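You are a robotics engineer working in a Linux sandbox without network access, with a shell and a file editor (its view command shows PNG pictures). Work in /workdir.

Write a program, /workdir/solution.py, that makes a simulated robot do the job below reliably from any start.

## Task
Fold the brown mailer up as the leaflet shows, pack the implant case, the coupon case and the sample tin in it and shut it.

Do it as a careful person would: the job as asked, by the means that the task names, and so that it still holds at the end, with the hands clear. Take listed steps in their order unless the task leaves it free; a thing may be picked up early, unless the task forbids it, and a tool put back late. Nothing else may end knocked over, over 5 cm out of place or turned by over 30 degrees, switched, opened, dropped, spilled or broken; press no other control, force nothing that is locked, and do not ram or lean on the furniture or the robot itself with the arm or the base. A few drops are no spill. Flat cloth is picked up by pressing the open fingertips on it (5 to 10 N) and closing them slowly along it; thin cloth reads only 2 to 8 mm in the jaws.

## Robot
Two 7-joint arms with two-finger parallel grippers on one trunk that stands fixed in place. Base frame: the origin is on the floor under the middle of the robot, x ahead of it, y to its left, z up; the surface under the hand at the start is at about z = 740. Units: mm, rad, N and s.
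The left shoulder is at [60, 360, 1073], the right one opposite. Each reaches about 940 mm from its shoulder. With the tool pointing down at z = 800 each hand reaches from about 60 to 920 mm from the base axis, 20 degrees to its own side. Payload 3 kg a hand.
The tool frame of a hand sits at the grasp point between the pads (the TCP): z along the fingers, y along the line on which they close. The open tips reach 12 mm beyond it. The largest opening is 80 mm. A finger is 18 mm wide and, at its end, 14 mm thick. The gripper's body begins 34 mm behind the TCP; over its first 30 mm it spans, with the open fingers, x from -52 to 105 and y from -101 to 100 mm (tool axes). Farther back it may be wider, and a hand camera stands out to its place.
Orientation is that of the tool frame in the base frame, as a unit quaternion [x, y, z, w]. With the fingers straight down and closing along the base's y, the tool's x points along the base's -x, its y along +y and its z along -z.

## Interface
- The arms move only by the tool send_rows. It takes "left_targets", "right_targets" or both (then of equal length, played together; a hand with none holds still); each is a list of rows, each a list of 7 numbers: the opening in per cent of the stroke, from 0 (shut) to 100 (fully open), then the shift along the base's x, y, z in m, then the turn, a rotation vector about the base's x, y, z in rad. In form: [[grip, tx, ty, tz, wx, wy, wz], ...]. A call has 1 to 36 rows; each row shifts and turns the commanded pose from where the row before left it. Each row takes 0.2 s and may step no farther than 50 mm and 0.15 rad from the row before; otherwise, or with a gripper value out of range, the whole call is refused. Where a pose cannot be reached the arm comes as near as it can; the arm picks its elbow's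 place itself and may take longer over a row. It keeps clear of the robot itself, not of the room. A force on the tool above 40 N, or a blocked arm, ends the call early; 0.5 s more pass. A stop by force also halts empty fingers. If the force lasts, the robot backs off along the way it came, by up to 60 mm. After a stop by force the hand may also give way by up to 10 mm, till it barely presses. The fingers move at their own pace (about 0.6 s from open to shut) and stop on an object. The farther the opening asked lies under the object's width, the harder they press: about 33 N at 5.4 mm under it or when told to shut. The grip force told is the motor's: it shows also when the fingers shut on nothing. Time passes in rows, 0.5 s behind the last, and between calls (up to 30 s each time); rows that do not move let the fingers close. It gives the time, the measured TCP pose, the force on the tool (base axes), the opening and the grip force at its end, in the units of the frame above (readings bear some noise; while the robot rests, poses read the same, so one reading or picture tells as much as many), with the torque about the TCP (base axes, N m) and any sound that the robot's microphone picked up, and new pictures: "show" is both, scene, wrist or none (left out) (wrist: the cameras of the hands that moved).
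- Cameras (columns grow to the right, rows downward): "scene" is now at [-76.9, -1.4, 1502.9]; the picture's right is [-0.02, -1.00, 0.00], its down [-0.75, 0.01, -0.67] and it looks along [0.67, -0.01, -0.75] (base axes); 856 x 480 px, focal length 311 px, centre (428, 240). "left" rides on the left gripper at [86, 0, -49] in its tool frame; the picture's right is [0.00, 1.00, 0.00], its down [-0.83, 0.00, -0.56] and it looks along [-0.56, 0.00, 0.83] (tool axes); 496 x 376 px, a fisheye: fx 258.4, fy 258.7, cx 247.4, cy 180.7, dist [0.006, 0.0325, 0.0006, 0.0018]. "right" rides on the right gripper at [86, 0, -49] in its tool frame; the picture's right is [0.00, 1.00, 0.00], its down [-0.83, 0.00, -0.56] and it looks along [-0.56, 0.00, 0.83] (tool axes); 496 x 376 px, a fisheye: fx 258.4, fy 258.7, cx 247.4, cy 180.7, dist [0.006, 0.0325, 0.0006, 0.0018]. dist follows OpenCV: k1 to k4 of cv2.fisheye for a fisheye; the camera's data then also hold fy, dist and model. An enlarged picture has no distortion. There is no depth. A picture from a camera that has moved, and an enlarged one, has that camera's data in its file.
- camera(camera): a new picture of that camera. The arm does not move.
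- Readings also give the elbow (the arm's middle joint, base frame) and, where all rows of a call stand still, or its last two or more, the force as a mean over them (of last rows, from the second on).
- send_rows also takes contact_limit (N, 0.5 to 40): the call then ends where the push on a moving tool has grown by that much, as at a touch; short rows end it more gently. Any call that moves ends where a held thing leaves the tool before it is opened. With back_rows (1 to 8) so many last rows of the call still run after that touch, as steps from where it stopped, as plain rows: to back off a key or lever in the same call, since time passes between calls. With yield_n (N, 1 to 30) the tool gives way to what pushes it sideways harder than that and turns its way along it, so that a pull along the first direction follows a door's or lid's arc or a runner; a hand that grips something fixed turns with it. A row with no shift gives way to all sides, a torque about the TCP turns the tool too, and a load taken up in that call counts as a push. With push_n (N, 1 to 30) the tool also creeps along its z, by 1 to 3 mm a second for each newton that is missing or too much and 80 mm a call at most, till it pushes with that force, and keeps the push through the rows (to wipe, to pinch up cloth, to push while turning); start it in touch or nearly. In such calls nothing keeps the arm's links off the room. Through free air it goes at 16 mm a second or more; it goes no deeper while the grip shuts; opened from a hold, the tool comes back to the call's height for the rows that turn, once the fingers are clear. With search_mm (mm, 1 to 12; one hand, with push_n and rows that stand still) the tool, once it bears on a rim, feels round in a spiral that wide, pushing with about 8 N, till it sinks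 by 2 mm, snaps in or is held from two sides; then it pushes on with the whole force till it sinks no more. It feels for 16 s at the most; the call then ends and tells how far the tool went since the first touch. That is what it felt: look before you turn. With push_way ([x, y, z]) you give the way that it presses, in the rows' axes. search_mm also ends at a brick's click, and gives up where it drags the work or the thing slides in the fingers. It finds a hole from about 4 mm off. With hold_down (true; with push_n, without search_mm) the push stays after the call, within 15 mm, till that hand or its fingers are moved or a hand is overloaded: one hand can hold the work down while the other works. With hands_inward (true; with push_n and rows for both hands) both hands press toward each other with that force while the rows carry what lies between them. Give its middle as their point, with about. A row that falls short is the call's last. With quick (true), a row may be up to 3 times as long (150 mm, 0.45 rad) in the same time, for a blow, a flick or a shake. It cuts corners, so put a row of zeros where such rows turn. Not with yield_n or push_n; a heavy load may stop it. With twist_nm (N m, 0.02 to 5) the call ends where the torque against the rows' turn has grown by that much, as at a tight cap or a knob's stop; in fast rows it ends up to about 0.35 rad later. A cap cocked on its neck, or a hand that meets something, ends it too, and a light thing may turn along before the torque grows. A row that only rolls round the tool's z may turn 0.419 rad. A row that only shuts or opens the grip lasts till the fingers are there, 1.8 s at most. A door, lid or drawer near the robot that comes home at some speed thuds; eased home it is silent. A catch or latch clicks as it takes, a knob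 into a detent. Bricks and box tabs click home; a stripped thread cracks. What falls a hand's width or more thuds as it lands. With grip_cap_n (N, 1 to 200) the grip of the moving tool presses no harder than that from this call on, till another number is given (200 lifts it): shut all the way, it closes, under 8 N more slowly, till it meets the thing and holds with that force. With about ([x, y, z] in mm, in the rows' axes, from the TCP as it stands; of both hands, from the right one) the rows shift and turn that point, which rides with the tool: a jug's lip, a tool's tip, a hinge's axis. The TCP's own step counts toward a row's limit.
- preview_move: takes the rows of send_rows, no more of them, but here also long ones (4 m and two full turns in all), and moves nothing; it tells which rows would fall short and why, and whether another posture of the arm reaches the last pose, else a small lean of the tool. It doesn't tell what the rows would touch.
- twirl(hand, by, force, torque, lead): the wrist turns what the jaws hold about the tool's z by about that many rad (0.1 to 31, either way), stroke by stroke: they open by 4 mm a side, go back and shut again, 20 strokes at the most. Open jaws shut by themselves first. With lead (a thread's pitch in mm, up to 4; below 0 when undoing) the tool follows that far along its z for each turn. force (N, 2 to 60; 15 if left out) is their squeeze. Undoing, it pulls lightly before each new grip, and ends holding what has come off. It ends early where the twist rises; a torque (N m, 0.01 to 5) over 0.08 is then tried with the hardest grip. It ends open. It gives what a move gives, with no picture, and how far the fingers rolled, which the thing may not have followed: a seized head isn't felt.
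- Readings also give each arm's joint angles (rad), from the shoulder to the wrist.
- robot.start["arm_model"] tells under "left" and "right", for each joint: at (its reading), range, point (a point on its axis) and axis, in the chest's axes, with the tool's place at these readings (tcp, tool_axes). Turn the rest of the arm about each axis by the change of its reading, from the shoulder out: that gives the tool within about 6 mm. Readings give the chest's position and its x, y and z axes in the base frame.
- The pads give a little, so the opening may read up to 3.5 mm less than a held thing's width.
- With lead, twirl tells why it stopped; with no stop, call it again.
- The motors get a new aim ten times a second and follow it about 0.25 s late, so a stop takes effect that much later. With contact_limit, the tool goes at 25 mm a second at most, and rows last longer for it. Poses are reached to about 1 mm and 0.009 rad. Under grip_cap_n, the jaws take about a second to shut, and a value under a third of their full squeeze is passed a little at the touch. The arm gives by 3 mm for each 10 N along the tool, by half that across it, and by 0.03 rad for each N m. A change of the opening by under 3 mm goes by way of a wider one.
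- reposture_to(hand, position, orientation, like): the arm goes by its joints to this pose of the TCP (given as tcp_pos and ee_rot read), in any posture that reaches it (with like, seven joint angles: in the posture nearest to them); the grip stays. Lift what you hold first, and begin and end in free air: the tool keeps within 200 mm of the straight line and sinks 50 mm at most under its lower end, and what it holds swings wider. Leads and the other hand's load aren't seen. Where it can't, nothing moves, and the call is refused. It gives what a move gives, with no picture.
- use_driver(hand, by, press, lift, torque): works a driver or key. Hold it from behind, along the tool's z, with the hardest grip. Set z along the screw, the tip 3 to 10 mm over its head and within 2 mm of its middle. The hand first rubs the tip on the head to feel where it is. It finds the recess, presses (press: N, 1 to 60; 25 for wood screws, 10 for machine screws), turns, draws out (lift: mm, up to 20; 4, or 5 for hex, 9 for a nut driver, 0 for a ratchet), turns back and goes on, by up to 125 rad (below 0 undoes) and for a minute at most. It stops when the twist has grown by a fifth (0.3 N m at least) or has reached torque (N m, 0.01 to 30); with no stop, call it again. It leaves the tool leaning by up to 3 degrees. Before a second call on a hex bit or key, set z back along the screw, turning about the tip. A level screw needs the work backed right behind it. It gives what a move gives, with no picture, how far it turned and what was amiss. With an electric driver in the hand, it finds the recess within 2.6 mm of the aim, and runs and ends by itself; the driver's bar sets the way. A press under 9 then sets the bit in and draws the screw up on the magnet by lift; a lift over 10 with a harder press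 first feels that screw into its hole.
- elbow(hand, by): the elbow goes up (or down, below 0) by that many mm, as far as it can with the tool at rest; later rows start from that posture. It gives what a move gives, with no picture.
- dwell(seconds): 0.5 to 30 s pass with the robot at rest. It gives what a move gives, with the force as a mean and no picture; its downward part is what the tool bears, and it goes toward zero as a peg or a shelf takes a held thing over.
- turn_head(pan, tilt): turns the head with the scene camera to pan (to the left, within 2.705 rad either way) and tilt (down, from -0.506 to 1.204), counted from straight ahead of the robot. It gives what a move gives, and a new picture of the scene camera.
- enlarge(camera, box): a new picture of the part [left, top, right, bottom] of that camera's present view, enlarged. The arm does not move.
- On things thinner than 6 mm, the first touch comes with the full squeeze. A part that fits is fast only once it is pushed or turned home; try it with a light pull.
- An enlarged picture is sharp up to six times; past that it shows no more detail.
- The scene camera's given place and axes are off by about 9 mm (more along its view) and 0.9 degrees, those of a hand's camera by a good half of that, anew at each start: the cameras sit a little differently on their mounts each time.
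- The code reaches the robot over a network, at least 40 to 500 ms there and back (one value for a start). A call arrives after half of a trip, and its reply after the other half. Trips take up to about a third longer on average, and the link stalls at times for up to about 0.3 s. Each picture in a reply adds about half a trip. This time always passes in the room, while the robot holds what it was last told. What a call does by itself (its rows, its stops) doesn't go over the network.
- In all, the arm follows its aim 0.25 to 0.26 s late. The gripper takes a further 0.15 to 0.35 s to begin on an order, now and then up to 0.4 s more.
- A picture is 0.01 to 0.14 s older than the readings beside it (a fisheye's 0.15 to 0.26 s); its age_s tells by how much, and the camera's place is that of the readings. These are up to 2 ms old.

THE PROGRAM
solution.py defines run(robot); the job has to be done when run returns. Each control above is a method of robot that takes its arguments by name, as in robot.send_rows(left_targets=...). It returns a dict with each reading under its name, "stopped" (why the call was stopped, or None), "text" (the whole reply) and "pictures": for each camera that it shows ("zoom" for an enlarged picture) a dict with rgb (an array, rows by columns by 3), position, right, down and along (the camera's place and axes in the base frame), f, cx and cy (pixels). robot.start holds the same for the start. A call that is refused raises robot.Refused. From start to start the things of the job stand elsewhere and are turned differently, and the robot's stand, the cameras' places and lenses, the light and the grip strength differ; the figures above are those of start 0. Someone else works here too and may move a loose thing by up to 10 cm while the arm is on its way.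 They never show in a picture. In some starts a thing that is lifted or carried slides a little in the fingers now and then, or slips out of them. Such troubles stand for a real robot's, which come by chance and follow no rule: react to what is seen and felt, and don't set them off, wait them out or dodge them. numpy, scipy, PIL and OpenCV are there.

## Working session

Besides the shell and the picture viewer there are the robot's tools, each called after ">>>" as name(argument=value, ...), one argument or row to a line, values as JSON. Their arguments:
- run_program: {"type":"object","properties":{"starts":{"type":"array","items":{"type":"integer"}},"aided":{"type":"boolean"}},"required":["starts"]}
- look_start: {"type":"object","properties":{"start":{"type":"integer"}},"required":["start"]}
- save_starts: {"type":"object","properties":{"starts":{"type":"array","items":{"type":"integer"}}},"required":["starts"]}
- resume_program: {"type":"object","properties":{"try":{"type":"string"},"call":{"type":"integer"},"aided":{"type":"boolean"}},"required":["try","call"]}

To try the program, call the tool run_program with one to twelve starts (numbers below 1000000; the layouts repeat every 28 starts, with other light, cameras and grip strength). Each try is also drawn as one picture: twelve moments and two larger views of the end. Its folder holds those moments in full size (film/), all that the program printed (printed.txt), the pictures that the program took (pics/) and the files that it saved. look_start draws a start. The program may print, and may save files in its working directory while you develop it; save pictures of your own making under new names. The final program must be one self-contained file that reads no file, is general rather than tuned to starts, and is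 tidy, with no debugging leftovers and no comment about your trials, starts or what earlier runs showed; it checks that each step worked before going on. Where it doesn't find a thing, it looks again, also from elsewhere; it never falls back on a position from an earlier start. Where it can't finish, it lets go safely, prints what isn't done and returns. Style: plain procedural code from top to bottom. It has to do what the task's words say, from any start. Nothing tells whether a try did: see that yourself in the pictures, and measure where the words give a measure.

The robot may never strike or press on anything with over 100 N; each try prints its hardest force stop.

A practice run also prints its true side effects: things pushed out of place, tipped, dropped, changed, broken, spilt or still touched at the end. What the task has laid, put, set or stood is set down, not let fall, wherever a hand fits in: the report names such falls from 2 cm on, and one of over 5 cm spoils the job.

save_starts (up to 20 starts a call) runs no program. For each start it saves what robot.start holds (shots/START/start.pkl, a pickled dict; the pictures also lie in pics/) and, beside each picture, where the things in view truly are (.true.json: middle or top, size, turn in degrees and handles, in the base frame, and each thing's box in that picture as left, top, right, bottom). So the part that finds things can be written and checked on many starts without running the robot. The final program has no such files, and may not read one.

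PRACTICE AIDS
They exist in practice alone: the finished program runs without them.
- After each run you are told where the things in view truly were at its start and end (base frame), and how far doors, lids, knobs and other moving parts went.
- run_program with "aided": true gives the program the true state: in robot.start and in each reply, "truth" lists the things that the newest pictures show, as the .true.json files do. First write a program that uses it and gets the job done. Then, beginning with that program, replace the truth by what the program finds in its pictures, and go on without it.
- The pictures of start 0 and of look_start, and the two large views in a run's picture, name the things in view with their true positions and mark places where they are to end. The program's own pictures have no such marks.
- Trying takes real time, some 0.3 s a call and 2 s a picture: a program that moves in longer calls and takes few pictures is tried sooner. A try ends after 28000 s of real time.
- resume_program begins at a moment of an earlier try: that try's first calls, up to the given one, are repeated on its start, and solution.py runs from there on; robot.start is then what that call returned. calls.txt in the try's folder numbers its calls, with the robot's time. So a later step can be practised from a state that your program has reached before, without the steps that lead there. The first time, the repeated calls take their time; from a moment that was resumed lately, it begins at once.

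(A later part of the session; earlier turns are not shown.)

>>> run_program(
  starts=[20,21,22,14,15,48,49,42,43,50],
  aided=true,
)

```text
start 20: the program ran to its end; ended at 1340 s after 572 calls; force stops 0; side effects: none; picture: runs/119_start20/film.png
truly, at the start (base frame, mm): brown mailer middle [416.0, 60.0, 741.0], turned -75.0 degrees; implant case middle [304.0, 331.0, 749.0], turned -92.0 degrees; brown mailer inside top [420.0, 61.0, 743.0], turned -75.0 degrees; coupon case middle [280.0, -122.0, 748.0], turned -6.0 degrees; sample tin middle [597.0, -169.0, 749.0], turned -73.0 degrees; brown mailer left lid wing middle [552.0, 208.0, 741.0], turned to 0.0 degrees (shut 90.0, open 0.0); brown mailer left back ear middle [469.0, 191.0, 741.0], turned to 0.0 degrees (shut 90.0, open 0.0); brown mailer right inner wall middle [469.0, -136.0, 741.0], turned to -0.0 degrees (shut 90.0, open 0.0); brown mailer left inner wall middle [364.0, 256.0, 741.0], turned to -0.0 degrees (shut 90.0, open 0.0); brown mailer left wall top middle [373.0, 220.0, 741.0], turned to -0.0 degrees (shut 90.0, open 0.0); brown mailer left outer wall middle [383.0, 184.0, 741.0], turned to -0.0 degrees (shut 90.0, open 0.0); brown mailer right wall top middle [460.0, -100.0, 741.0], turned to -0.0 degrees (shut 90.0, open 0.0); brown mailer right lid wing middle [608.0, 1.0, 741.0], turned to 0.0 degrees (shut 90.0, open 0.0); brown mailer right back ear middle [527.0, -27.0, 741.0], turned to 0.0 degrees (shut 90.0, open 0.0); brown mailer lid middle [581.0, 104.0, 741.0], turned to -0.0 degrees (shut 90.0, open 0.0); leaflet middle [821.0, 30.0, 873.0], turned -89.0 degrees
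truly, at the end (base frame, mm): brown mailer middle [504.0, 11.0, 741.0], turned -93.0 degrees; brown mailer left wall top middle [508.0, 101.0, 810.0], turned to 93.6 degrees (shut 90.0, open 0.0); brown mailer left front ear middle [479.0, 102.0, 775.0], turned to 89.5 degrees (shut 90.0, open 0.0); brown mailer left outer wall middle [508.0, 104.0, 776.0], turned to 89.6 degrees (shut 90.0, open 0.0); brown mailer right wall top middle [500.0, -79.0, 810.0], turned to 94.1 degrees (shut 90.0, open 0.0); brown mailer left lid wing middle [509.0, 93.0, 785.0], turned to 89.1 degrees (shut 90.0, open 0.0); brown mailer left inner wall middle [508.0, 97.0, 776.0], turned to 85.8 degrees (shut 90.0, open 0.0); brown mailer right outer wall middle [500.0, -83.0, 776.0], turned to 89.6 degrees (shut 90.0, open 0.0); brown mailer right front ear middle [471.0, -78.0, 775.0], turned to 89.5 degrees (shut 90.0, open 0.0); brown mailer right inner wall middle [500.0, -75.0, 776.0], turned to 85.3 degrees (shut 90.0, open 0.0); brown mailer right lid wing middle [501.0, -65.0, 786.0], turned to 103.2 degrees (shut 90.0, open 0.0); brown mailer lid middle [504.0, 11.0, 810.0], turned to 89.3 degrees (shut 90.0, open 0.0); brown mailer tuck flap middle [455.0, 13.0, 779.0], turned to 90.3 degrees (shut 90.0, open 0.0); brown mailer front wall middle [452.0, 13.0, 776.0], turned to 89.3 degrees (shut 90.0, open 0.0)
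truly, parts that move: brown mailer left lid wing turns from 90 (shut) to 0 (open) degrees: 0 at the start, -1.6 to 106.3 on the way, 89.1 at the end; brown mailer left back ear turns from 90 (shut) to 0 (open) degrees: 0 at the start, -2.7 to 141.8 on the way, 89.5 at the end; brown mailer right inner wall turns from 90 (shut) to 0 (open) degrees: -0 at the start, -0 to 110.1 on the way, 85.3 at the end; brown mailer left inner wall turns from 90 (shut) to 0 (open) degrees: -0 at the start, -0 to 109.7 on the way, 85.8 at the end; brown mailer left wall top turns from 90 (shut) to 0 (open) degrees: -0 at the start, -0.5 to 98.9 on the way, 93.6 at the end; brown mailer left outer wall turns from 90 (shut) to 0 (open) degrees: -0 at the start, -0.2 to 90.4 on the way, 89.6 at the end; brown mailer right wall top turns from 90 (shut) to 0 (open) degrees: -0 at the start, -0.5 to 99.3 on the way, 94.1 at the end; brown mailer right lid wing turns from 90 (shut) to 0 (open) degrees: 0 at the start, -0.1 to 172 on the way, 103.2 at the end
Trying to slide the blank to the table's edge: a move was stopped (stopped in row 8 (left hand): the held thing left the tool; the commanded pose is now the measured one).
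Trying to slide the blank to the table's edge: a move was stopped (stopped in row 4 (right hand): the held thing left the tool; the commanded pose is now the measured one).
Trying to pack the implant case: a move was stopped (stopped in row 9 (left hand): the held thing left the tool; the commanded pose is now the measured one).
Trying to pack the sample tin: a move was stopped (stopped in row 4 (right hand): the held thing left the tool; the commanded pose is now the measured one).
The mailer is folded, packed and shut.

start 21: the program ran to its end; ended at 920 s after 437 calls; force stops 1, the hardest at 40 N; side effects: none; picture: runs/119_start21/film.png
truly, at the start (base frame, mm): brown mailer middle [420.0, 29.0, 741.0], turned -59.0 degrees; implant case middle [378.0, 452.0, 749.0], turned 107.0 degrees; brown mailer inside top [423.0, 31.0, 743.0], turned -59.0 degrees; coupon case middle [539.0, -261.0, 748.0], turned 140.0 degrees; sample tin middle [413.0, -189.0, 749.0], turned 175.0 degrees; brown mailer tuck flap middle [635.0, 158.0, 741.0], turned to -0.0 degrees (shut 90.0, open 0.0); brown mailer right inner wall middle [524.0, -145.0, 741.0], turned to -0.0 degrees (shut 90.0, open 0.0); brown mailer left lid wing middle [511.0, 209.0, 741.0], turned to 0.0 degrees (shut 90.0, open 0.0); brown mailer lid middle [566.0, 117.0, 741.0], turned to -0.0 degrees (shut 90.0, open 0.0); leaflet middle [804.0, 25.0, 873.0], turned -91.0 degrees; brown mailer right wall top middle [505.0, -113.0, 741.0], turned to -0.0 degrees (shut 90.0, open 0.0); brown mailer right outer wall middle [486.0, -81.0, 741.0], turned to -0.0 degrees (shut 90.0, open 0.0); brown mailer left back ear middle [435.0, 169.0, 741.0], turned to 0.0 degrees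 (shut 90.0, open 0.0); brown mailer right lid wing middle [621.0, 24.0, 741.0], turned to 0.0 degrees (shut 90.0, open 0.0); brown mailer back wall middle [494.0, 74.0, 741.0], turned to -0.0 degrees (shut 90.0, open 0.0); brown mailer right back ear middle [550.0, -24.0, 741.0], turned to 0.0 degrees (shut 90.0, open 0.0)
truly, at the end (base frame, mm): brown mailer middle [503.0, 6.0, 741.0], turned -93.0 degrees; brown mailer left wall top middle [508.0, 96.0, 810.0], turned to 94.1 degrees (shut 90.0, open 0.0); brown mailer right wall top middle [497.0, -84.0, 810.0], turned to 94.5 degrees (shut 90.0, open 0.0); brown mailer left front ear middle [479.0, 98.0, 775.0], turned to 89.5 degrees (shut 90.0, open 0.0); brown mailer left outer wall middle [508.0, 99.0, 776.0], turned to 89.6 degrees (shut 90.0, open 0.0); brown mailer left lid wing middle [509.0, 88.0, 785.0], turned to 89.1 degrees (shut 90.0, open 0.0); brown mailer left inner wall middle [508.0, 92.0, 776.0], turned to 85.3 degrees (shut 90.0, open 0.0); brown mailer right outer wall middle [497.0, -87.0, 776.0], turned to 89.6 degrees (shut 90.0, open 0.0); brown mailer right front ear middle [468.0, -82.0, 775.0], turned to 89.5 degrees (shut 90.0, open 0.0); brown mailer right inner wall middle [498.0, -80.0, 776.0], turned to 84.9 degrees (shut 90.0, open 0.0); brown mailer right lid wing middle [499.0, -70.0, 786.0], turned to 103.2 degrees (shut 90.0, open 0.0); brown mailer lid middle [503.0, 6.0, 810.0], turned to 89.3 degrees (shut 90.0, open 0.0); brown mailer tuck flap middle [454.0, 9.0, 779.0], turned to 90.4 degrees (shut 90.0, open 0.0)
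truly, parts that move: brown mailer tuck flap turns from 90 (shut) to 0 (open) degrees: -0 at the start, -0 to 113.6 on the way, 90.4 at the end; brown mailer right inner wall turns from 90 (shut) to 0 (open) degrees: -0 at the start, -0 to 109.4 on the way, 84.9 at the end; brown mailer left lid wing turns from 90 (shut) to 0 (open) degrees: 0 at the start, -1.8 to 105.9 on the way, 89.1 at the end; brown mailer lid turns from 90 (shut) to 0 (open) degrees: -0 at the start, -102.3 to 89.3 on the way, 89.3 at the end; brown mailer right wall top turns from 90 (shut) to 0 (open) degrees: -0 at the start, -0.5 to 96.6 on the way, 94.5 at the end; brown mailer right outer wall turns from 90 (shut) to 0 (open) degrees: -0 at the start, -2.2 to 90.3 on the way, 89.6 at the end; brown mailer left back ear turns from 90 (shut) to 0 (open) degrees: 0 at the start, -2.7 to 141.6 on the way, 89.5 at the end; brown mailer right lid wing turns from 90 (shut) to 0 (open) degrees: 0 at the start, -0.5 to 172 on the way, 103.2 at the end
Trying to shut the lid: a move was stopped (stopped in row 7 (left hand): the force on the tool passed its limit at 40 N (the readings are from after the stop); the commanded pose is now the measured one).
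The mailer is folded, packed and shut.

start 22: the program ran to its end; ended at 1083 s after 497 calls; force stops 1, the hardest at 40 N; side effects: none; picture: runs/119_start22/film.png
truly, at the start (base frame, mm): brown mailer middle [450.0, 318.0, 741.0], turned -134.0 degrees; implant case middle [456.0, 551.0, 749.0], turned -63.0 degrees; brown mailer inside top [453.0, 315.0, 743.0], turned -134.0 degrees; coupon case middle [379.0, -153.0, 748.0], turned 118.0 degrees; sample tin middle [489.0, -56.0, 749.0], turned -89.0 degrees; brown mailer left front ear middle [468.0, 458.0, 741.0], turned to -0.0 degrees (shut 90.0, open 0.0); brown mailer front wall middle [389.0, 378.0, 741.0], turned to 0.0 degrees (shut 90.0, open 0.0); brown mailer left outer wall middle [539.0, 410.0, 741.0], turned to -0.0 degrees (shut 90.0, open 0.0); brown mailer left wall top middle [566.0, 437.0, 741.0], turned to -0.0 degrees (shut 90.0, open 0.0); brown mailer left inner wall middle [592.0, 463.0, 741.0], turned to -0.0 degrees (shut 90.0, open 0.0); brown mailer right front ear middle [311.0, 296.0, 741.0], turned to -0.0 degrees (shut 90.0, open 0.0); brown mailer left back ear middle [589.0, 340.0, 741.0], turned to 0.0 degrees (shut 90.0, open 0.0); brown mailer back wall middle [512.0, 258.0, 741.0], turned to -0.0 degrees (shut 90.0, open 0.0); brown mailer right lid wing middle [497.0, 123.0, 741.0], turned to 0.0 degrees (shut 90.0, open 0.0); brown mailer right outer wall middle [361.0, 226.0, 741.0], turned to -0.0 degrees (shut 90.0, open 0.0); brown mailer tuck flap middle [630.0, 143.0, 741.0], turned to -0.0 degrees (shut 90.0, open 0.0)
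truly, at the end (base frame, mm): brown mailer middle [496.0, 7.0, 741.0], turned -95.0 degrees; brown mailer left wall top middle [504.0, 97.0, 810.0], turned to 94.2 degrees (shut 90.0, open 0.0); brown mailer right wall top middle [488.0, -83.0, 810.0], turned to 94.4 degrees (shut 90.0, open 0.0); brown mailer left front ear middle [476.0, 99.0, 774.0], turned to 89.5 degrees (shut 90.0, open 0.0); brown mailer left outer wall middle [505.0, 100.0, 776.0], turned to 89.6 degrees (shut 90.0, open 0.0); brown mailer left lid wing middle [507.0, 89.0, 785.0], turned to 89.1 degrees (shut 90.0, open 0.0); brown mailer left inner wall middle [504.0, 93.0, 776.0], turned to 85.2 degrees (shut 90.0, open 0.0); brown mailer right outer wall middle [488.0, -86.0, 776.0], turned to 89.6 degrees (shut 90.0, open 0.0); brown mailer right front ear middle [460.0, -80.0, 774.0], turned to 89.5 degrees (shut 90.0, open 0.0); brown mailer right inner wall middle [488.0, -79.0, 776.0], turned to 85.0 degrees (shut 90.0, open 0.0); brown mailer right lid wing middle [492.0, -69.0, 786.0], turned to 103.2 degrees (shut 90.0, open 0.0); brown mailer lid middle [499.0, 7.0, 811.0], turned to 90.8 degrees (shut 90.0, open 0.0); brown mailer tuck flap middle [449.0, 11.0, 780.0], turned to 88.8 degrees (shut 90.0, open 0.0); brown mailer front wall middle [445.0, 12.0, 776.0], turned to 90.5 degrees (shut 90.0, open 0.0)
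truly, parts that move: brown mailer left front ear turns from 90 (shut) to 0 (open) degrees: -0 at the start, -32.7 to 172 on the way, 89.5 at the end; brown mailer front wall turns from 90 (shut) to 0 (open) degrees: 0 at the start, -5.1 to 150.5 on the way, 90.5 at the end; brown mailer left outer wall turns from 90 (shut) to 0 (open) degrees: -0 at the start, -1.7 to 90.4 on the way, 89.6 at the end; brown mailer left wall top turns from 90 (shut) to 0 (open) degrees: -0 at the start, -0.5 to 98.8 on the way, 94.2 at the end; brown mailer left inner wall turns from 90 (shut) to 0 (open) degrees: -0 at the start, -0 to 110.4 on the way, 85.2 at the end; brown mailer right front ear turns from 90 (shut) to 0 (open) degrees: -0 at the start, -32.7 to 172 on the way, 89.5 at the end; brown mailer left back ear turns from 90 (shut) to 0 (open) degrees: 0 at the start, -4.6 to 142.3 on the way, 89.4 at the end; brown mailer back wall turns from 90 (shut) to 0 (open) degrees: -0 at the start, -1.9 to 139.6 on the way, 89 at the end
The mailer is folded, packed and shut.

start 14: the program ran to its end; ended at 919 s after 419 calls; force stops 0; side effects: none; picture: runs/119_start14/film.png
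truly, at the start (base frame, mm): brown mailer middle [587.0, 42.0, 741.0], turned -120.0 degrees; implant case middle [548.0, 445.0, 749.0], turned -176.0 degrees; brown mailer inside top [591.0, 40.0, 743.0], turned -120.0 degrees; coupon case middle [675.0, -370.0, 748.0], turned -68.0 degrees; sample tin middle [691.0, -259.0, 749.0], turned 29.0 degrees; brown mailer left front ear middle [570.0, 181.0, 741.0], turned to -0.0 degrees (shut 90.0, open 0.0); brown mailer left wall top middle [670.0, 186.0, 741.0], turned to -0.0 degrees (shut 90.0, open 0.0); brown mailer left outer wall middle [651.0, 153.0, 741.0], turned to -0.0 degrees (shut 90.0, open 0.0); brown mailer left inner wall middle [688.0, 218.0, 741.0], turned to -0.0 degrees (shut 90.0, open 0.0); brown mailer right inner wall middle [487.0, -135.0, 741.0], turned to -0.0 degrees (shut 90.0, open 0.0); brown mailer left back ear middle [717.0, 98.0, 741.0], turned to 0.0 degrees (shut 90.0, open 0.0); brown mailer right wall top middle [505.0, -103.0, 741.0], turned to -0.0 degrees (shut 90.0, open 0.0); brown mailer front wall middle [513.0, 84.0, 741.0], turned to 0.0 degrees (shut 90.0, open 0.0); brown mailer right outer wall middle [524.0, -70.0, 741.0], turned to -0.0 degrees (shut 90.0, open 0.0); brown mailer right back ear middle [605.0, -98.0, 741.0], turned to 0.0 degrees (shut 90.0, open 0.0); brown mailer back wall middle [662.0, -1.0, 741.0], turned to -0.0 degrees (shut 90.0, open 0.0)
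truly, at the end (base frame, mm): brown mailer middle [516.0, 9.0, 741.0], turned -94.0 degrees; brown mailer left wall top middle [522.0, 99.0, 810.0], turned to 93.7 degrees (shut 90.0, open 0.0); brown mailer right wall top middle [509.0, -81.0, 810.0], turned to 94.6 degrees (shut 90.0, open 0.0); brown mailer left front ear middle [494.0, 101.0, 774.0], turned to 89.5 degrees (shut 90.0, open 0.0); brown mailer left outer wall middle [523.0, 102.0, 776.0], turned to 89.6 degrees (shut 90.0, open 0.0); brown mailer left lid wing middle [527.0, 91.0, 785.0], turned to 89.1 degrees (shut 90.0, open 0.0); brown mailer left inner wall middle [522.0, 95.0, 776.0], turned to 85.7 degrees (shut 90.0, open 0.0); brown mailer right outer wall middle [509.0, -84.0, 776.0], turned to 89.6 degrees (shut 90.0, open 0.0); brown mailer right front ear middle [481.0, -79.0, 774.0], turned to 89.5 degrees (shut 90.0, open 0.0); brown mailer right inner wall middle [510.0, -77.0, 776.0], turned to 84.8 degrees (shut 90.0, open 0.0); brown mailer right lid wing middle [515.0, -67.0, 786.0], turned to 103.2 degrees (shut 90.0, open 0.0); brown mailer lid middle [520.0, 9.0, 810.0], turned to 92.2 degrees (shut 90.0, open 0.0); brown mailer tuck flap middle [469.0, 12.0, 779.0], turned to 87.3 degrees (shut 90.0, open 0.0); brown mailer front wall middle [465.0, 13.0, 776.0], turned to 91.1 degrees (shut 90.0, open 0.0)
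truly, parts that move: brown mailer left front ear turns from 90 (shut) to 0 (open) degrees: -0 at the start, -35.2 to 172 on the way, 89.5 at the end; brown mailer left wall top turns from 90 (shut) to 0 (open) degrees: -0 at the start, -0.5 to 99 on the way, 93.7 at the end; brown mailer left outer wall turns from 90 (shut) to 0 (open) degrees: -0 at the start, -1.5 to 90.4 on the way, 89.6 at the end; brown mailer left inner wall turns from 90 (shut) to 0 (open) degrees: -0 at the start, -0 to 111 on the way, 85.7 at the end; brown mailer right inner wall turns from 90 (shut) to 0 (open) degrees: -0 at the start, -0 to 109.2 on the way, 84.8 at the end; brown mailer left back ear turns from 90 (shut) to 0 (open) degrees: 0 at the start, -2.3 to 140.7 on the way, 89.4 at the end; brown mailer right wall top turns from 90 (shut) to 0 (open) degrees: -0 at the start, -0.5 to 98.2 on the way, 94.6 at the end; brown mailer front wall turns from 90 (shut) to 0 (open) degrees: 0 at the start, -5.6 to 151.1 on the way, 91.1 at the end
The mailer is folded, packed and shut.

start 15: the program ran to its end; ended at 1004 s after 477 calls; force stops 0; side effects: none; picture: runs/119_start15/film.png
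truly, at the start (base frame, mm): brown mailer middle [595.0, 55.0, 741.0], turned 111.0 degrees; implant case middle [649.0, 331.0, 749.0], turned 44.0 degrees; brown mailer inside top [592.0, 53.0, 743.0], turned 111.0 degrees; coupon case middle [487.0, -258.0, 748.0], turned -10.0 degrees; sample tin middle [592.0, -224.0, 749.0], turned 104.0 degrees; brown mailer left inner wall middle [669.0, -134.0, 741.0], turned to -0.0 degrees (shut 90.0, open 0.0); brown mailer left back ear middle [558.0, -81.0, 741.0], turned to 0.0 degrees (shut 90.0, open 0.0); brown mailer left lid wing middle [476.0, -107.0, 741.0], turned to 0.0 degrees (shut 90.0, open 0.0); brown mailer left wall top middle [656.0, -100.0, 741.0], turned to -0.0 degrees (shut 90.0, open 0.0); brown mailer left outer wall middle [642.0, -64.0, 741.0], turned to -0.0 degrees (shut 90.0, open 0.0); brown mailer right front ear middle [633.0, 190.0, 741.0], turned to -0.0 degrees (shut 90.0, open 0.0); brown mailer right wall top middle [535.0, 209.0, 741.0], turned to -0.0 degrees (shut 90.0, open 0.0); brown mailer right outer wall middle [549.0, 174.0, 741.0], turned to -0.0 degrees (shut 90.0, open 0.0); brown mailer right inner wall middle [522.0, 244.0, 741.0], turned to -0.0 degrees (shut 90.0, open 0.0); brown mailer front wall middle [675.0, 86.0, 741.0], turned to 0.0 degrees (shut 90.0, open 0.0); brown mailer left front ear middle [715.0, -20.0, 741.0], turned to -0.0 degrees (shut 90.0, open 0.0)
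truly, at the end (base frame, mm): brown mailer middle [505.0, 2.0, 741.0], turned -93.0 degrees; brown mailer left wall top middle [511.0, 93.0, 810.0], turned to 93.9 degrees (shut 90.0, open 0.0); brown mailer right wall top middle [500.0, -88.0, 810.0], turned to 94.4 degrees (shut 90.0, open 0.0); brown mailer left front ear middle [482.0, 94.0, 774.0], turned to 89.5 degrees (shut 90.0, open 0.0); brown mailer left outer wall middle [511.0, 96.0, 776.0], turned to 89.6 degrees (shut 90.0, open 0.0); brown mailer right outer wall middle [500.0, -91.0, 776.0], turned to 89.6 degrees (shut 90.0, open 0.0); brown mailer right front ear middle [472.0, -86.0, 774.0], turned to 89.5 degrees (shut 90.0, open 0.0); brown mailer left lid wing middle [512.0, 85.0, 786.0], turned to 89.1 degrees (shut 90.0, open 0.0); brown mailer left inner wall middle [510.0, 89.0, 776.0], turned to 85.5 degrees (shut 90.0, open 0.0); brown mailer right inner wall middle [501.0, -84.0, 776.0], turned to 85.0 degrees (shut 90.0, open 0.0); brown mailer right lid wing middle [503.0, -74.0, 787.0], turned to 103.2 degrees (shut 90.0, open 0.0); brown mailer lid middle [507.0, 2.0, 811.0], turned to 88.8 degrees (shut 90.0, open 0.0)
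truly, parts that move: brown mailer left inner wall turns from 90 (shut) to 0 (open) degrees: -0 at the start, -0 to 110.8 on the way, 85.5 at the end; brown mailer left back ear turns from 90 (shut) to 0 (open) degrees: 0 at the start, -2.4 to 141.8 on the way, 89.5 at the end; brown mailer left lid wing turns from 90 (shut) to 0 (open) degrees: 0 at the start, -1.8 to 107.9 on the way, 89.1 at the end; brown mailer left wall top turns from 90 (shut) to 0 (open) degrees: -0 at the start, -0.5 to 98.9 on the way, 93.9 at the end; brown mailer left outer wall turns from 90 (shut) to 0 (open) degrees: -0 at the start, -2.2 to 90.4 on the way, 89.6 at the end; brown mailer right front ear turns from 90 (shut) to 0 (open) degrees: -0 at the start, -30.7 to 172 on the way, 89.5 at the end; brown mailer right wall top turns from 90 (shut) to 0 (open) degrees: -0 at the start, -0.4 to 97.4 on the way, 94.4 at the end; brown mailer right outer wall turns from 90 (shut) to 0 (open) degrees: -0 at the start, -2.2 to 90.4 on the way, 89.6 at the end
The mailer is folded, packed and shut.

start 48: the program ran to its end; ended at 1052 s after 509 calls; force stops 1, the hardest at 40 N; side effects: none; picture: runs/119_start48/film.png
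truly, at the start (base frame, mm): brown mailer middle [416.0, 60.0, 741.0], turned -75.0 degrees; implant case middle [304.0, 331.0, 749.0], turned -92.0 degrees; brown mailer inside top [420.0, 61.0, 743.0], turned -75.0 degrees; coupon case middle [280.0, -122.0, 748.0], turned -6.0 degrees; sample tin middle [597.0, -169.0, 749.0], turned -73.0 degrees; brown mailer left lid wing middle [552.0, 208.0, 741.0], turned to 0.0 degrees (shut 90.0, open 0.0); brown mailer tuck flap middle [659.0, 125.0, 741.0], turned to -0.0 degrees (shut 90.0, open 0.0); brown mailer lid middle [581.0, 104.0, 741.0], turned to -0.0 degrees (shut 90.0, open 0.0); brown mailer left back ear middle [469.0, 191.0, 741.0], turned to 0.0 degrees (shut 90.0, open 0.0); brown mailer right inner wall middle [469.0, -136.0, 741.0], turned to -0.0 degrees (shut 90.0, open 0.0); leaflet middle [821.0, 30.0, 873.0], turned -89.0 degrees; brown mailer back wall middle [500.0, 83.0, 741.0], turned to -0.0 degrees (shut 90.0, open 0.0); brown mailer right wall top middle [460.0, -100.0, 741.0], turned to -0.0 degrees (shut 90.0, open 0.0); brown mailer right back ear middle [527.0, -27.0, 741.0], turned to 0.0 degrees (shut 90.0, open 0.0); brown mailer right outer wall middle [450.0, -63.0, 741.0], turned to -0.0 degrees (shut 90.0, open 0.0); brown mailer left wall top middle [373.0, 220.0, 741.0], turned to -0.0 degrees (shut 90.0, open 0.0)
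truly, at the end (base frame, mm): brown mailer middle [500.0, 7.0, 741.0], turned -94.0 degrees; brown mailer left wall top middle [505.0, 97.0, 810.0], turned to 94.1 degrees (shut 90.0, open 0.0); brown mailer right wall top middle [494.0, -83.0, 810.0], turned to 94.5 degrees (shut 90.0, open 0.0); brown mailer left front ear middle [477.0, 99.0, 774.0], turned to 89.5 degrees (shut 90.0, open 0.0); brown mailer left outer wall middle [506.0, 100.0, 776.0], turned to 89.6 degrees (shut 90.0, open 0.0); brown mailer left lid wing middle [506.0, 89.0, 787.0], turned to 89.1 degrees (shut 90.0, open 0.0); brown mailer left inner wall middle [505.0, 93.0, 776.0], turned to 85.3 degrees (shut 90.0, open 0.0); brown mailer right outer wall middle [494.0, -86.0, 776.0], turned to 89.6 degrees (shut 90.0, open 0.0); brown mailer right front ear middle [465.0, -81.0, 774.0], turned to 89.5 degrees (shut 90.0, open 0.0); brown mailer right inner wall middle [494.0, -79.0, 776.0], turned to 84.9 degrees (shut 90.0, open 0.0); brown mailer right lid wing middle [496.0, -69.0, 788.0], turned to 103.2 degrees (shut 90.0, open 0.0); brown mailer lid middle [501.0, 7.0, 812.0], turned to 88.2 degrees (shut 90.0, open 0.0); brown mailer tuck flap middle [452.0, 10.0, 783.0], turned to 91.4 degrees (shut 90.0, open 0.0); brown mailer front wall middle [448.0, 10.0, 776.0], turned to 90.5 degrees (shut 90.0, open 0.0)
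truly, parts that move: brown mailer left lid wing turns from 90 (shut) to 0 (open) degrees: 0 at the start, -1.3 to 111.7 on the way, 89.1 at the end; brown mailer tuck flap turns from 90 (shut) to 0 (open) degrees: -0 at the start, -0 to 112.4 on the way, 91.4 at the end; brown mailer lid turns from 90 (shut) to 0 (open) degrees: -0 at the start, -103.2 to 88.2 on the way, 88.2 at the end; brown mailer left back ear turns from 90 (shut) to 0 (open) degrees: 0 at the start, -3.5 to 142.5 on the way, 89.5 at the end; brown mailer right inner wall turns from 90 (shut) to 0 (open) degrees: -0 at the start, -0 to 109.9 on the way, 84.9 at the end; brown mailer back wall turns from 90 (shut) to 0 (open) degrees: -0 at the start, -1.4 to 138.5 on the way, 89.8 at the end; brown mailer right wall top turns from 90 (shut) to 0 (open) degrees: -0 at the start, -0.5 to 99 on the way, 94.5 at the end; brown mailer right back ear turns from 90 (shut) to 0 (open) degrees: 0 at the start, -4.3 to 137.5 on the way, 89.5 at the end
The mailer is folded, packed and shut.

start 49: the program ran to its end; ended at 928 s after 455 calls; force stops 0; side effects: none; picture: runs/119_start49/film.png
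truly, at the start (base frame, mm): brown mailer middle [420.0, 29.0, 741.0], turned -59.0 degrees; implant case middle [378.0, 452.0, 749.0], turned 107.0 degrees; brown mailer inside top [423.0, 31.0, 743.0], turned -59.0 degrees; coupon case middle [539.0, -261.0, 748.0], turned 140.0 degrees; sample tin middle [413.0, -189.0, 749.0], turned 175.0 degrees; brown mailer right inner wall middle [524.0, -145.0, 741.0], turned to -0.0 degrees (shut 90.0, open 0.0); brown mailer left lid wing middle [511.0, 209.0, 741.0], turned to 0.0 degrees (shut 90.0, open 0.0); brown mailer right wall top middle [505.0, -113.0, 741.0], turned to -0.0 degrees (shut 90.0, open 0.0); brown mailer right outer wall middle [486.0, -81.0, 741.0], turned to -0.0 degrees (shut 90.0, open 0.0); brown mailer left back ear middle [435.0, 169.0, 741.0], turned to 0.0 degrees (shut 90.0, open 0.0); brown mailer right back ear middle [550.0, -24.0, 741.0], turned to 0.0 degrees (shut 90.0, open 0.0); brown mailer tuck flap middle [635.0, 158.0, 741.0], turned to -0.0 degrees (shut 90.0, open 0.0); brown mailer lid middle [566.0, 117.0, 741.0], turned to -0.0 degrees (shut 90.0, open 0.0); brown mailer right front ear middle [405.0, -111.0, 741.0], turned to -0.0 degrees (shut 90.0, open 0.0); leaflet middle [804.0, 25.0, 873.0], turned -91.0 degrees; brown mailer right lid wing middle [621.0, 24.0, 741.0], turned to 0.0 degrees (shut 90.0, open 0.0)
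truly, at the end (base frame, mm): brown mailer middle [502.0, -1.0, 741.0], turned -96.0 degrees; brown mailer right wall top middle [493.0, -91.0, 810.0], turned to 94.2 degrees (shut 90.0, open 0.0); brown mailer left wall top middle [511.0, 89.0, 810.0], turned to 93.5 degrees (shut 90.0, open 0.0); brown mailer right outer wall middle [493.0, -94.0, 776.0], turned to 89.6 degrees (shut 90.0, open 0.0); brown mailer right front ear middle [465.0, -88.0, 774.0], turned to 89.5 degrees (shut 90.0, open 0.0); brown mailer left outer wall middle [511.0, 92.0, 776.0], turned to 89.6 degrees (shut 90.0, open 0.0); brown mailer right inner wall middle [493.0, -87.0, 776.0], turned to 85.2 degrees (shut 90.0, open 0.0); brown mailer right lid wing middle [499.0, -77.0, 786.0], turned to 103.2 degrees (shut 90.0, open 0.0); brown mailer left lid wing middle [515.0, 80.0, 785.0], turned to 89.1 degrees (shut 90.0, open 0.0); brown mailer left inner wall middle [511.0, 85.0, 776.0], turned to 85.9 degrees (shut 90.0, open 0.0); brown mailer lid middle [506.0, -2.0, 811.0], turned to 92.2 degrees (shut 90.0, open 0.0)
truly, parts that move: brown mailer right inner wall turns from 90 (shut) to 0 (open) degrees: -0 at the start, -0 to 111.5 on the way, 85.2 at the end; brown mailer left lid wing turns from 90 (shut) to 0 (open) degrees: 0 at the start, -1.9 to 106.1 on the way, 89.1 at the end; brown mailer right wall top turns from 90 (shut) to 0 (open) degrees: -0 at the start, -0.5 to 98.8 on the way, 94.2 at the end; brown mailer right outer wall turns from 90 (shut) to 0 (open) degrees: -0 at the start, -1.9 to 90.3 on the way, 89.6 at the end; brown mailer left back ear turns from 90 (shut) to 0 (open) degrees: 0 at the start, -2.6 to 143.2 on the way, 89.4 at the end; brown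 mailer right back ear turns from 90 (shut) to 0 (open) degrees: 0 at the start, -3.4 to 141.7 on the way, 89.4 at the end; brown mailer tuck flap turns from 90 (shut) to 0 (open) degrees: -0 at the start, -0 to 111.4 on the way, 87.3 at the end; brown mailer lid turns from 90 (shut) to 0 (open) degrees: -0 at the start, -103.1 to 92.3 on the way, 92.2 at the end
The mailer is folded, packed and shut.

start 42: the program ran to its end; ended at 925 s after 417 calls; force stops 0; side effects: none; picture: runs/119_start42/film.png
truly, at the start (base frame, mm): brown mailer middle [587.0, 42.0, 741.0], turned -120.0 degrees; implant case middle [548.0, 445.0, 749.0], turned -176.0 degrees; brown mailer inside top [591.0, 40.0, 743.0], turned -120.0 degrees; coupon case middle [675.0, -370.0, 748.0], turned -68.0 degrees; sample tin middle [691.0, -259.0, 749.0], turned 29.0 degrees; brown mailer left inner wall middle [688.0, 218.0, 741.0], turned to -0.0 degrees (shut 90.0, open 0.0); brown mailer left wall top middle [670.0, 186.0, 741.0], turned to -0.0 degrees (shut 90.0, open 0.0); brown mailer left front ear middle [570.0, 181.0, 741.0], turned to -0.0 degrees (shut 90.0, open 0.0); brown mailer left outer wall middle [651.0, 153.0, 741.0], turned to -0.0 degrees (shut 90.0, open 0.0); brown mailer left back ear middle [717.0, 98.0, 741.0], turned to 0.0 degrees (shut 90.0, open 0.0); brown mailer front wall middle [513.0, 84.0, 741.0], turned to 0.0 degrees (shut 90.0, open 0.0); brown mailer back wall middle [662.0, -1.0, 741.0], turned to -0.0 degrees (shut 90.0, open 0.0); brown mailer right lid wing middle [682.0, -136.0, 741.0], turned to 0.0 degrees (shut 90.0, open 0.0); brown mailer left lid wing middle [788.0, 51.0, 741.0], turned to 0.0 degrees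 (shut 90.0, open 0.0); brown mailer right back ear middle [605.0, -98.0, 741.0], turned to 0.0 degrees (shut 90.0, open 0.0); brown mailer right inner wall middle [487.0, -135.0, 741.0], turned to -0.0 degrees (shut 90.0, open 0.0)
truly, at the end (base frame, mm): brown mailer middle [517.0, 4.0, 741.0], turned -94.0 degrees; brown mailer left wall top middle [524.0, 94.0, 810.0], turned to 93.6 degrees (shut 90.0, open 0.0); brown mailer right wall top middle [510.0, -86.0, 810.0], turned to 94.3 degrees (shut 90.0, open 0.0); brown mailer left front ear middle [496.0, 96.0, 774.0], turned to 89.5 degrees (shut 90.0, open 0.0); brown mailer left outer wall middle [524.0, 98.0, 776.0], turned to 89.6 degrees (shut 90.0, open 0.0); brown mailer right outer wall middle [510.0, -89.0, 776.0], turned to 89.6 degrees (shut 90.0, open 0.0); brown mailer left inner wall middle [524.0, 91.0, 776.0], turned to 85.8 degrees (shut 90.0, open 0.0); brown mailer right front ear middle [482.0, -83.0, 774.0], turned to 89.5 degrees (shut 90.0, open 0.0); brown mailer left lid wing middle [530.0, 86.0, 785.0], turned to 89.1 degrees (shut 90.0, open 0.0); brown mailer right inner wall middle [510.0, -82.0, 776.0], turned to 85.1 degrees (shut 90.0, open 0.0); brown mailer right back ear middle [541.0, -88.0, 776.0], turned to 89.4 degrees (shut 90.0, open 0.0); brown mailer left back ear middle [555.0, 92.0, 776.0], turned to 89.4 degrees (shut 90.0, open 0.0); brown mailer right lid wing middle [518.0, -72.0, 786.0], turned to 103.2 degrees (shut 90.0, open 0.0); brown mailer lid middle [523.0, 4.0, 811.0], turned to 93.9 degrees (shut 90.0, open 0.0)
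truly, parts that move: brown mailer left inner wall turns from 90 (shut) to 0 (open) degrees: -0 at the start, -0 to 110.3 on the way, 85.8 at the end; brown mailer left wall top turns from 90 (shut) to 0 (open) degrees: -0 at the start, -0.5 to 97.9 on the way, 93.6 at the end; brown mailer left front ear turns from 90 (shut) to 0 (open) degrees: -0 at the start, -32.8 to 172 on the way, 89.5 at the end; brown mailer left outer wall turns from 90 (shut) to 0 (open) degrees: -0 at the start, -2.2 to 90.4 on the way, 89.6 at the end; brown mailer left back ear turns from 90 (shut) to 0 (open) degrees: 0 at the start, -3.1 to 141 on the way, 89.4 at the end; brown mailer front wall turns from 90 (shut) to 0 (open) degrees: 0 at the start, -5.6 to 150.5 on the way, 91.1 at the end; brown mailer back wall turns from 90 (shut) to 0 (open) degrees: -0 at the start, -2.3 to 138.3 on the way, 85.9 at the end; brown mailer right lid wing turns from 90 (shut) to 0 (open) degrees: 0 at the start, -0.6 to 172 on the way, 103.2 at the end
Trying to start the right wall: the right wall has not begun to rise.
The mailer is folded, packed and shut.

start 43: the program ran to its end; ended at 974 s after 473 calls; force stops 0; side effects: none; picture: runs/119_start43/film.png
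truly, at the start (base frame, mm): brown mailer middle [596.0, 55.0, 741.0], turned 111.0 degrees; implant case middle [649.0, 331.0, 749.0], turned 44.0 degrees; brown mailer inside top [592.0, 53.0, 743.0], turned 111.0 degrees; coupon case middle [487.0, -258.0, 748.0], turned -10.0 degrees; sample tin middle [592.0, -224.0, 749.0], turned 104.0 degrees; brown mailer right inner wall middle [522.0, 244.0, 741.0], turned to -0.0 degrees (shut 90.0, open 0.0); brown mailer right wall top middle [535.0, 209.0, 741.0], turned to -0.0 degrees (shut 90.0, open 0.0); brown mailer left lid wing middle [476.0, -107.0, 741.0], turned to 0.0 degrees (shut 90.0, open 0.0); brown mailer right front ear middle [633.0, 190.0, 741.0], turned to -0.0 degrees (shut 90.0, open 0.0); brown mailer right outer wall middle [549.0, 174.0, 741.0], turned to -0.0 degrees (shut 90.0, open 0.0); brown mailer left back ear middle [558.0, -81.0, 741.0], turned to 0.0 degrees (shut 90.0, open 0.0); brown mailer left inner wall middle [669.0, -134.0, 741.0], turned to -0.0 degrees (shut 90.0, open 0.0); brown mailer left wall top middle [656.0, -100.0, 741.0], turned to -0.0 degrees (shut 90.0, open 0.0); brown mailer left outer wall middle [642.0, -65.0, 741.0], turned to -0.0 degrees (shut 90.0, open 0.0); brown mailer lid middle [437.0, -7.0, 741.0], turned to -0.0 degrees (shut 90.0, open 0.0); brown mailer right back ear middle [476.0, 129.0, 741.0], turned to 0.0 degrees (shut 90.0, open 0.0)
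truly, at the end (base frame, mm): brown mailer middle [506.0, 1.0, 741.0], turned -94.0 degrees; brown mailer right wall top middle [500.0, -89.0, 810.0], turned to 94.5 degrees (shut 90.0, open 0.0); brown mailer left wall top middle [512.0, 91.0, 810.0], turned to 93.9 degrees (shut 90.0, open 0.0); brown mailer left front ear middle [484.0, 92.0, 774.0], turned to 89.5 degrees (shut 90.0, open 0.0); brown mailer right outer wall middle [500.0, -93.0, 776.0], turned to 89.6 degrees (shut 90.0, open 0.0); brown mailer right front ear middle [471.0, -87.0, 774.0], turned to 89.5 degrees (shut 90.0, open 0.0); brown mailer left outer wall middle [512.0, 94.0, 776.0], turned to 89.6 degrees (shut 90.0, open 0.0); brown mailer left lid wing middle [514.0, 83.0, 786.0], turned to 89.1 degrees (shut 90.0, open 0.0); brown mailer right inner wall middle [500.0, -86.0, 776.0], turned to 84.9 degrees (shut 90.0, open 0.0); brown mailer left inner wall middle [512.0, 87.0, 776.0], turned to 85.5 degrees (shut 90.0, open 0.0); brown mailer right lid wing middle [503.0, -76.0, 786.0], turned to 103.2 degrees (shut 90.0, open 0.0); brown mailer lid middle [508.0, 1.0, 811.0], turned to 89.4 degrees (shut 90.0, open 0.0)
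truly, parts that move: brown mailer right inner wall turns from 90 (shut) to 0 (open) degrees: -0 at the start, -0 to 110.5 on the way, 84.9 at the end; brown mailer right wall top turns from 90 (shut) to 0 (open) degrees: -0 at the start, -0.5 to 98.3 on the way, 94.5 at the end; brown mailer left lid wing turns from 90 (shut) to 0 (open) degrees: 0 at the start, -1.7 to 108.7 on the way, 89.1 at the end; brown mailer right front ear turns from 90 (shut) to 0 (open) degrees: -0 at the start, -34 to 172 on the way, 89.5 at the end; brown mailer right outer wall turns from 90 (shut) to 0 (open) degrees: -0 at the start, -0.9 to 90.4 on the way, 89.6 at the end; brown mailer left back ear turns from 90 (shut) to 0 (open) degrees: 0 at the start, -1.6 to 142.4 on the way, 89.5 at the end; brown mailer left inner wall turns from 90 (shut) to 0 (open) degrees: -0 at the start, -0 to 110.1 on the way, 85.5 at the end; brown mailer left wall top turns from 90 (shut) to 0 (open) degrees: -0 at the start, -0.5 to 99.3 on the way, 93.9 at the end
The mailer is folded, packed and shut.

start 50: the program ran to its end; ended at 1060 s after 505 calls; force stops 0; side effects: none; picture: runs/119_start50/film.png
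truly, at the start (base frame, mm): brown mailer middle [450.0, 318.0, 741.0], turned -134.0 degrees; implant case middle [456.0, 551.0, 749.0], turned -63.0 degrees; brown mailer inside top [453.0, 315.0, 743.0], turned -134.0 degrees; coupon case middle [379.0, -153.0, 748.0], turned 118.0 degrees; sample tin middle [489.0, -56.0, 749.0], turned -89.0 degrees; brown mailer left front ear middle [468.0, 457.0, 741.0], turned to -0.0 degrees (shut 90.0, open 0.0); brown mailer left outer wall middle [540.0, 409.0, 741.0], turned to -0.0 degrees (shut 90.0, open 0.0); brown mailer left wall top middle [566.0, 436.0, 741.0], turned to -0.0 degrees (shut 90.0, open 0.0); brown mailer front wall middle [389.0, 378.0, 741.0], turned to 0.0 degrees (shut 90.0, open 0.0); brown mailer left inner wall middle [592.0, 463.0, 741.0], turned to -0.0 degrees (shut 90.0, open 0.0); brown mailer right lid wing middle [497.0, 122.0, 741.0], turned to 0.0 degrees (shut 90.0, open 0.0); brown mailer tuck flap middle [630.0, 142.0, 741.0], turned to -0.0 degrees (shut 90.0, open 0.0); brown mailer left back ear middle [589.0, 339.0, 741.0], turned to 0.0 degrees (shut 90.0, open 0.0); brown mailer lid middle [572.0, 199.0, 741.0], turned to -0.0 degrees (shut 90.0, open 0.0); leaflet middle [859.0, 53.0, 873.0], turned -94.0 degrees; brown mailer back wall middle [512.0, 258.0, 741.0], turned to -0.0 degrees (shut 90.0, open 0.0)
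truly, at the end (base frame, mm): brown mailer middle [500.0, 2.0, 741.0], turned -93.0 degrees; brown mailer left wall top middle [504.0, 92.0, 810.0], turned to 93.4 degrees (shut 90.0, open 0.0); brown mailer right wall top middle [495.0, -88.0, 810.0], turned to 94.2 degrees (shut 90.0, open 0.0); brown mailer left front ear middle [476.0, 93.0, 774.0], turned to 89.5 degrees (shut 90.0, open 0.0); brown mailer left outer wall middle [504.0, 95.0, 776.0], turned to 89.6 degrees (shut 90.0, open 0.0); brown mailer right outer wall middle [495.0, -91.0, 776.0], turned to 89.6 degrees (shut 90.0, open 0.0); brown mailer right front ear middle [467.0, -87.0, 774.0], turned to 89.5 degrees (shut 90.0, open 0.0); brown mailer left lid wing middle [507.0, 84.0, 786.0], turned to 89.1 degrees (shut 90.0, open 0.0); brown mailer left inner wall middle [504.0, 88.0, 776.0], turned to 86.0 degrees (shut 90.0, open 0.0); brown mailer right inner wall middle [496.0, -84.0, 776.0], turned to 85.2 degrees (shut 90.0, open 0.0); brown mailer right lid wing middle [499.0, -74.0, 787.0], turned to 103.2 degrees (shut 90.0, open 0.0); brown mailer lid middle [503.0, 2.0, 811.0], turned to 90.4 degrees (shut 90.0, open 0.0)
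truly, parts that move: brown mailer left front ear turns from 90 (shut) to 0 (open) degrees: -0 at the start, -29.6 to 172 on the way, 89.5 at the end; brown mailer left outer wall turns from 90 (shut) to 0 (open) degrees: -0 at the start, -1.2 to 90.3 on the way, 89.6 at the end; brown mailer left wall top turns from 90 (shut) to 0 (open) degrees: -0 at the start, -0.5 to 98.3 on the way, 93.4 at the end; brown mailer front wall turns from 90 (shut) to 0 (open) degrees: 0 at the start, -4.7 to 149.6 on the way, 91.1 at the end; brown mailer left inner wall turns from 90 (shut) to 0 (open) degrees: -0 at the start, -0 to 111.2 on the way, 86 at the end; brown mailer right lid wing turns from 90 (shut) to 0 (open) degrees: 0 at the start, -0.6 to 172 on the way, 103.2 at the end; brown mailer tuck flap turns from 90 (shut) to 0 (open) degrees: -0 at the start, -0 to 113.4 on the way, 89.3 at the end; brown mailer left back ear turns from 90 (shut) to 0 (open) degrees: 0 at the start, -2.3 to 142.3 on the way, 89.4 at the end
Trying to slide the blank to the table's edge: a move was stopped (stopped in row 10 (left hand): the held thing left the tool; the commanded pose is now the measured one).
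Trying to slide the blank to the table's edge: a move was stopped (stopped in row 4 (right hand): the held thing left the tool; the commanded pose is now the measured one).
The mailer is folded, packed and shut.
```

```bash
cd /workdir; for s in 21 22 48 42; do echo "### $s"; grep -n -i "passed its limit\|TROUBLE\|== step" runs/119_start$s/printed.txt | cut -c1-220 | grep -B1 -A1 -i "limit\|TROUBLE"; done; cat lg; cat src/hook.py
```

```text
### 21
1:Trying to shut the lid: a move was stopped (stopped in row 7 (left hand): the force on the tool passed its limit at 40 N (the readings are from after the stop); the commanded pose is now the measured one).
### 22
### 48
### 42
#!/bin/sh
# lg RUN FROM TO : part of a log
sed -n "/^== step $2 /,/^== step ${3:-99} /p" runs/$1*/log.txt | grep -v -e ' enlarg *$' -e ' rest:' -e ' let_go:' | grep -v -P ' rise:[^>]*$' | grep -v -P ' repost [^>]*$' | sed -e 's/ t=[0-9]*//' -e 's/  */ /g' -e 's/\[ /[/g' -e 's/\.0\b//g' -e 's/hand out of reach, approached as far as the arm can//' | cut -c1-${W:-200}


# ======== development hook (not part of the final program)
import pickle, base64, time, copy, traceback
np.set_printoptions(precision=1, suppress=True, linewidth=220)
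D = {'n': 0, 'truth': {}, 'k': 0}
NAMES = {'front wall': 'front', 'back wall': 'back', 'lid': 'lid', 'tuck flap': 'tuck'}
for _s in SIDE:
    NAMES.update({_s + ' front ear': _s + ' front ear', _s + ' back ear': _s + ' back ear', _s + ' outer wall': _s + ' wall', _s + ' wall top': _s + ' strip', _s + ' inner wall': _s + ' inner wall', _s + ' lid wing': _s + ' wing'})
def short(k):
    return {'front': 'F', 'back': 'B', 'lid': 'Lid', 'tuck': 'T'}.get(k) or (k if ' ' not in k else {'front ear': 'eF', 'back ear': 'eB', 'wall': 'o', 'strip': 't', 'inner wall': 'i', 'wing': 'w'}[k.split(' ', 1)[1]] + k[0].upper())
def true_box(T):
    out = {}
    for t in T:
        if t['name'] == 'brown mailer': out.update(x=t['centre'][0], y=t['centre'][1], yaw=t['yaw'], tilt=t['tilt'], z=t['centre'][2])
        elif 'now' in t: out[NAMES[t['name'].replace('brown mailer ', '')]] = t['now']
    return out
def hands():
    if not BOX: return ''
    return ' '.join('|%s %s F%s w%.1f' % (h[0], in_box(measured(h)[0] + measured(h)[1].apply([0, 0, TIP])), force(h), width(h)) for h in SIDE)
def log(*a):
    open('log.txt', 'a').write(' '.join(map(str, a)) + '\n')
_call = call
def call(control, **kw):
    D['n'] += 1
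    try: r = _call(control, **kw)
    except S['robot'].Refused as e: log('#%d' % D['n'], control, 'REFUSED', str(e)[:200]); D['n'] -= 0; raise
    import sys
    f = sys._getframe(1)
    while f.f_code.co_name in ('send', 'play', 'move', 'grip', 'travel', 'push_down', 'hold_down', 'ease', 'close_up', 'call', 'hand_view', 'carry', 'skim', 'try_move'): f = f.f_back
    extra = [l[:150] for l in r['text'].split('\n') if not any(l.startswith(k) for k in ('clock', 'left_', 'right_', 'chest', 'head pan', 'left joints', 'right joints', 'stops so far'))]
    log('#%d t=%.0f %s:%d %s' % (D['n'], S['reply']['clock'], f.f_code.co_name, f.f_lineno, '' if control == 'send_rows' else control[:6]), hands() if control != 'enlarge' else '', *(['>', extra] if extra and control != 'enlarge' else []))
    if control != 'enlarge' and 'arm' in S:
        open('joints.txt', 'a').write('#%d %s room %.0f L %s R %s\n' % (D['n'], f.f_code.co_name, room_between('left', vec(*reading('left', 'joint angles'))), *(np.degrees(reading(h, 'joint angles')).round().astype(int).tolist() for h in SIDE)))
    if r.get('pictures'):
        D['truth'] = r.get('truth', [])
        pics = {k: dict(p, rgb=cv2.imencode('.png', p['rgb'])[1]) for k, p in r['pictures'].items()}
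        pickle.dump({'pics': pics, 'reply': {k: v for k, v in S['reply'].items() if k != 'pictures'}, 'truth': D['truth'], 'BOX': dict(BOX), 'mount': S['mount'], 'arm': S['arm'], 'who': f.f_code.co_name, 'look': D.get('look'), 'edge': S.get('edge')}, open('view_%03d.pkl' % D['n'], 'wb'))
    return r
def compare(tag=''):
    T = true_box(D['truth'])
    if 'x' not in T: log('    ', tag, 'seen', {short(k): round(float(v), 1) for k, v in BOX.items() if v}); return
    e = in_box(vec(T['x'], T['y'], TABLE))
    log('    ', tag, 'at %.0f %.0f %.0f err u%.1f v%.1f yaw%.1f' % (BOX['x'], BOX['y'], BOX['yaw'], e[0], e[1], T['yaw'] - BOX['yaw']), 'tilt%s' % T['tilt'] if T['tilt'] else '',
        ' '.join('%s=%.0f/%.0f' % (short(k), T[k], BOX[k]) for k in FOLDS if k in T and (abs(T[k]) > 2.5 or abs(BOX[k]) > 2.5)))
_fit_card = fit_card
def fit_card(*a):
    out = _fit_card(*a); D['share'] = out[1], out[2][3]; return out
_look = look
def look(*a, **k):
    D['look'] = a
    try: return _look(*a, **k)
    finally: compare('share %.2f/%d' % D.get('share', (0, 0))); D['look'] = None
def spy(tag=''):
    close_up(card_points(BOX), 60); T = true_box(D['truth'])
    log('     SPY', tag, ' '.join('%s=%.0f' % (short(k), T[k]) for k in FOLDS if abs(T.get(k, 0)) > 2.5), *([in_box(vec(T['x'], T['y'], T['z'])), 'yaw', T['yaw'], 'tilt', T['tilt']] if 'x' in T else []))
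def checkpoint(k, task):
    state = {'S': {a: v for a, v in S.items() if a not in ('robot', 'reply', 'survey')}, 'BOX': dict(BOX), 'n': D['n'], 'task': task}
    if 'scene' in S: state['S']['scene'] = dict(S['scene'], rgb=S['scene']['rgb'].shape, hidden=None)
    state['S']['aim'] = {h: (p, R.as_quat()) for h, (p, R) in S['aim'].items()}
    pickle.dump(state, open('state_%02d.pkl' % k, 'wb')); log('== step', k, task, 'call', D['n'], 'real %.0f' % (time.time() - D['t0']))
def restore(blob):
    state = pickle.loads(base64.b64decode(blob)); S.update(state['S']); BOX.update(state['BOX']); D['n'] = state['n']
    S['scene']['rgb'] = np.zeros(S['scene']['rgb'], np.uint8)
    S['aim'] = {h: (p, Rot.from_quat(q)) for h, (p, q) in S['aim'].items()}
D['t0'] = time.time()
_attempt, _read_arm_models, _find_item, _require = attempt, read_arm_models, find_item, require
def read_arm_models(start):
    if 'blob' not in D: _read_arm_models(start)
def require(c, text):
    if not c: log('  !!', text)
    _require(c, text)
def find_item(picture, name, *a):
    r = _find_item(picture, name, *a); t = [t for t in D['truth'] if t['name'] == name]
    log('     item', name, r, *([t[0]['centre'], t[0]['yaw'], t[0]['tilt']] if t else []))
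    return r
def attempt(task, step, *a):
    D['k'] += 1
    if D['k'] < D.get('from', 0): return
    if D['k'] == D.get('from'): restore(D['blob'])
    checkpoint(D['k'], task)
    if D['k'] > D['stop']: S['task'] = task; raise Trouble('dev stop')
    def logged(*b):
        try: return step(*b)
        except (Trouble, S['robot'].Refused) as e: log('  !! TROUBLE', e); raise
        except Exception: log('  !! CRASH', traceback.format_exc()); raise
    return _attempt(task, logged, *a)
```

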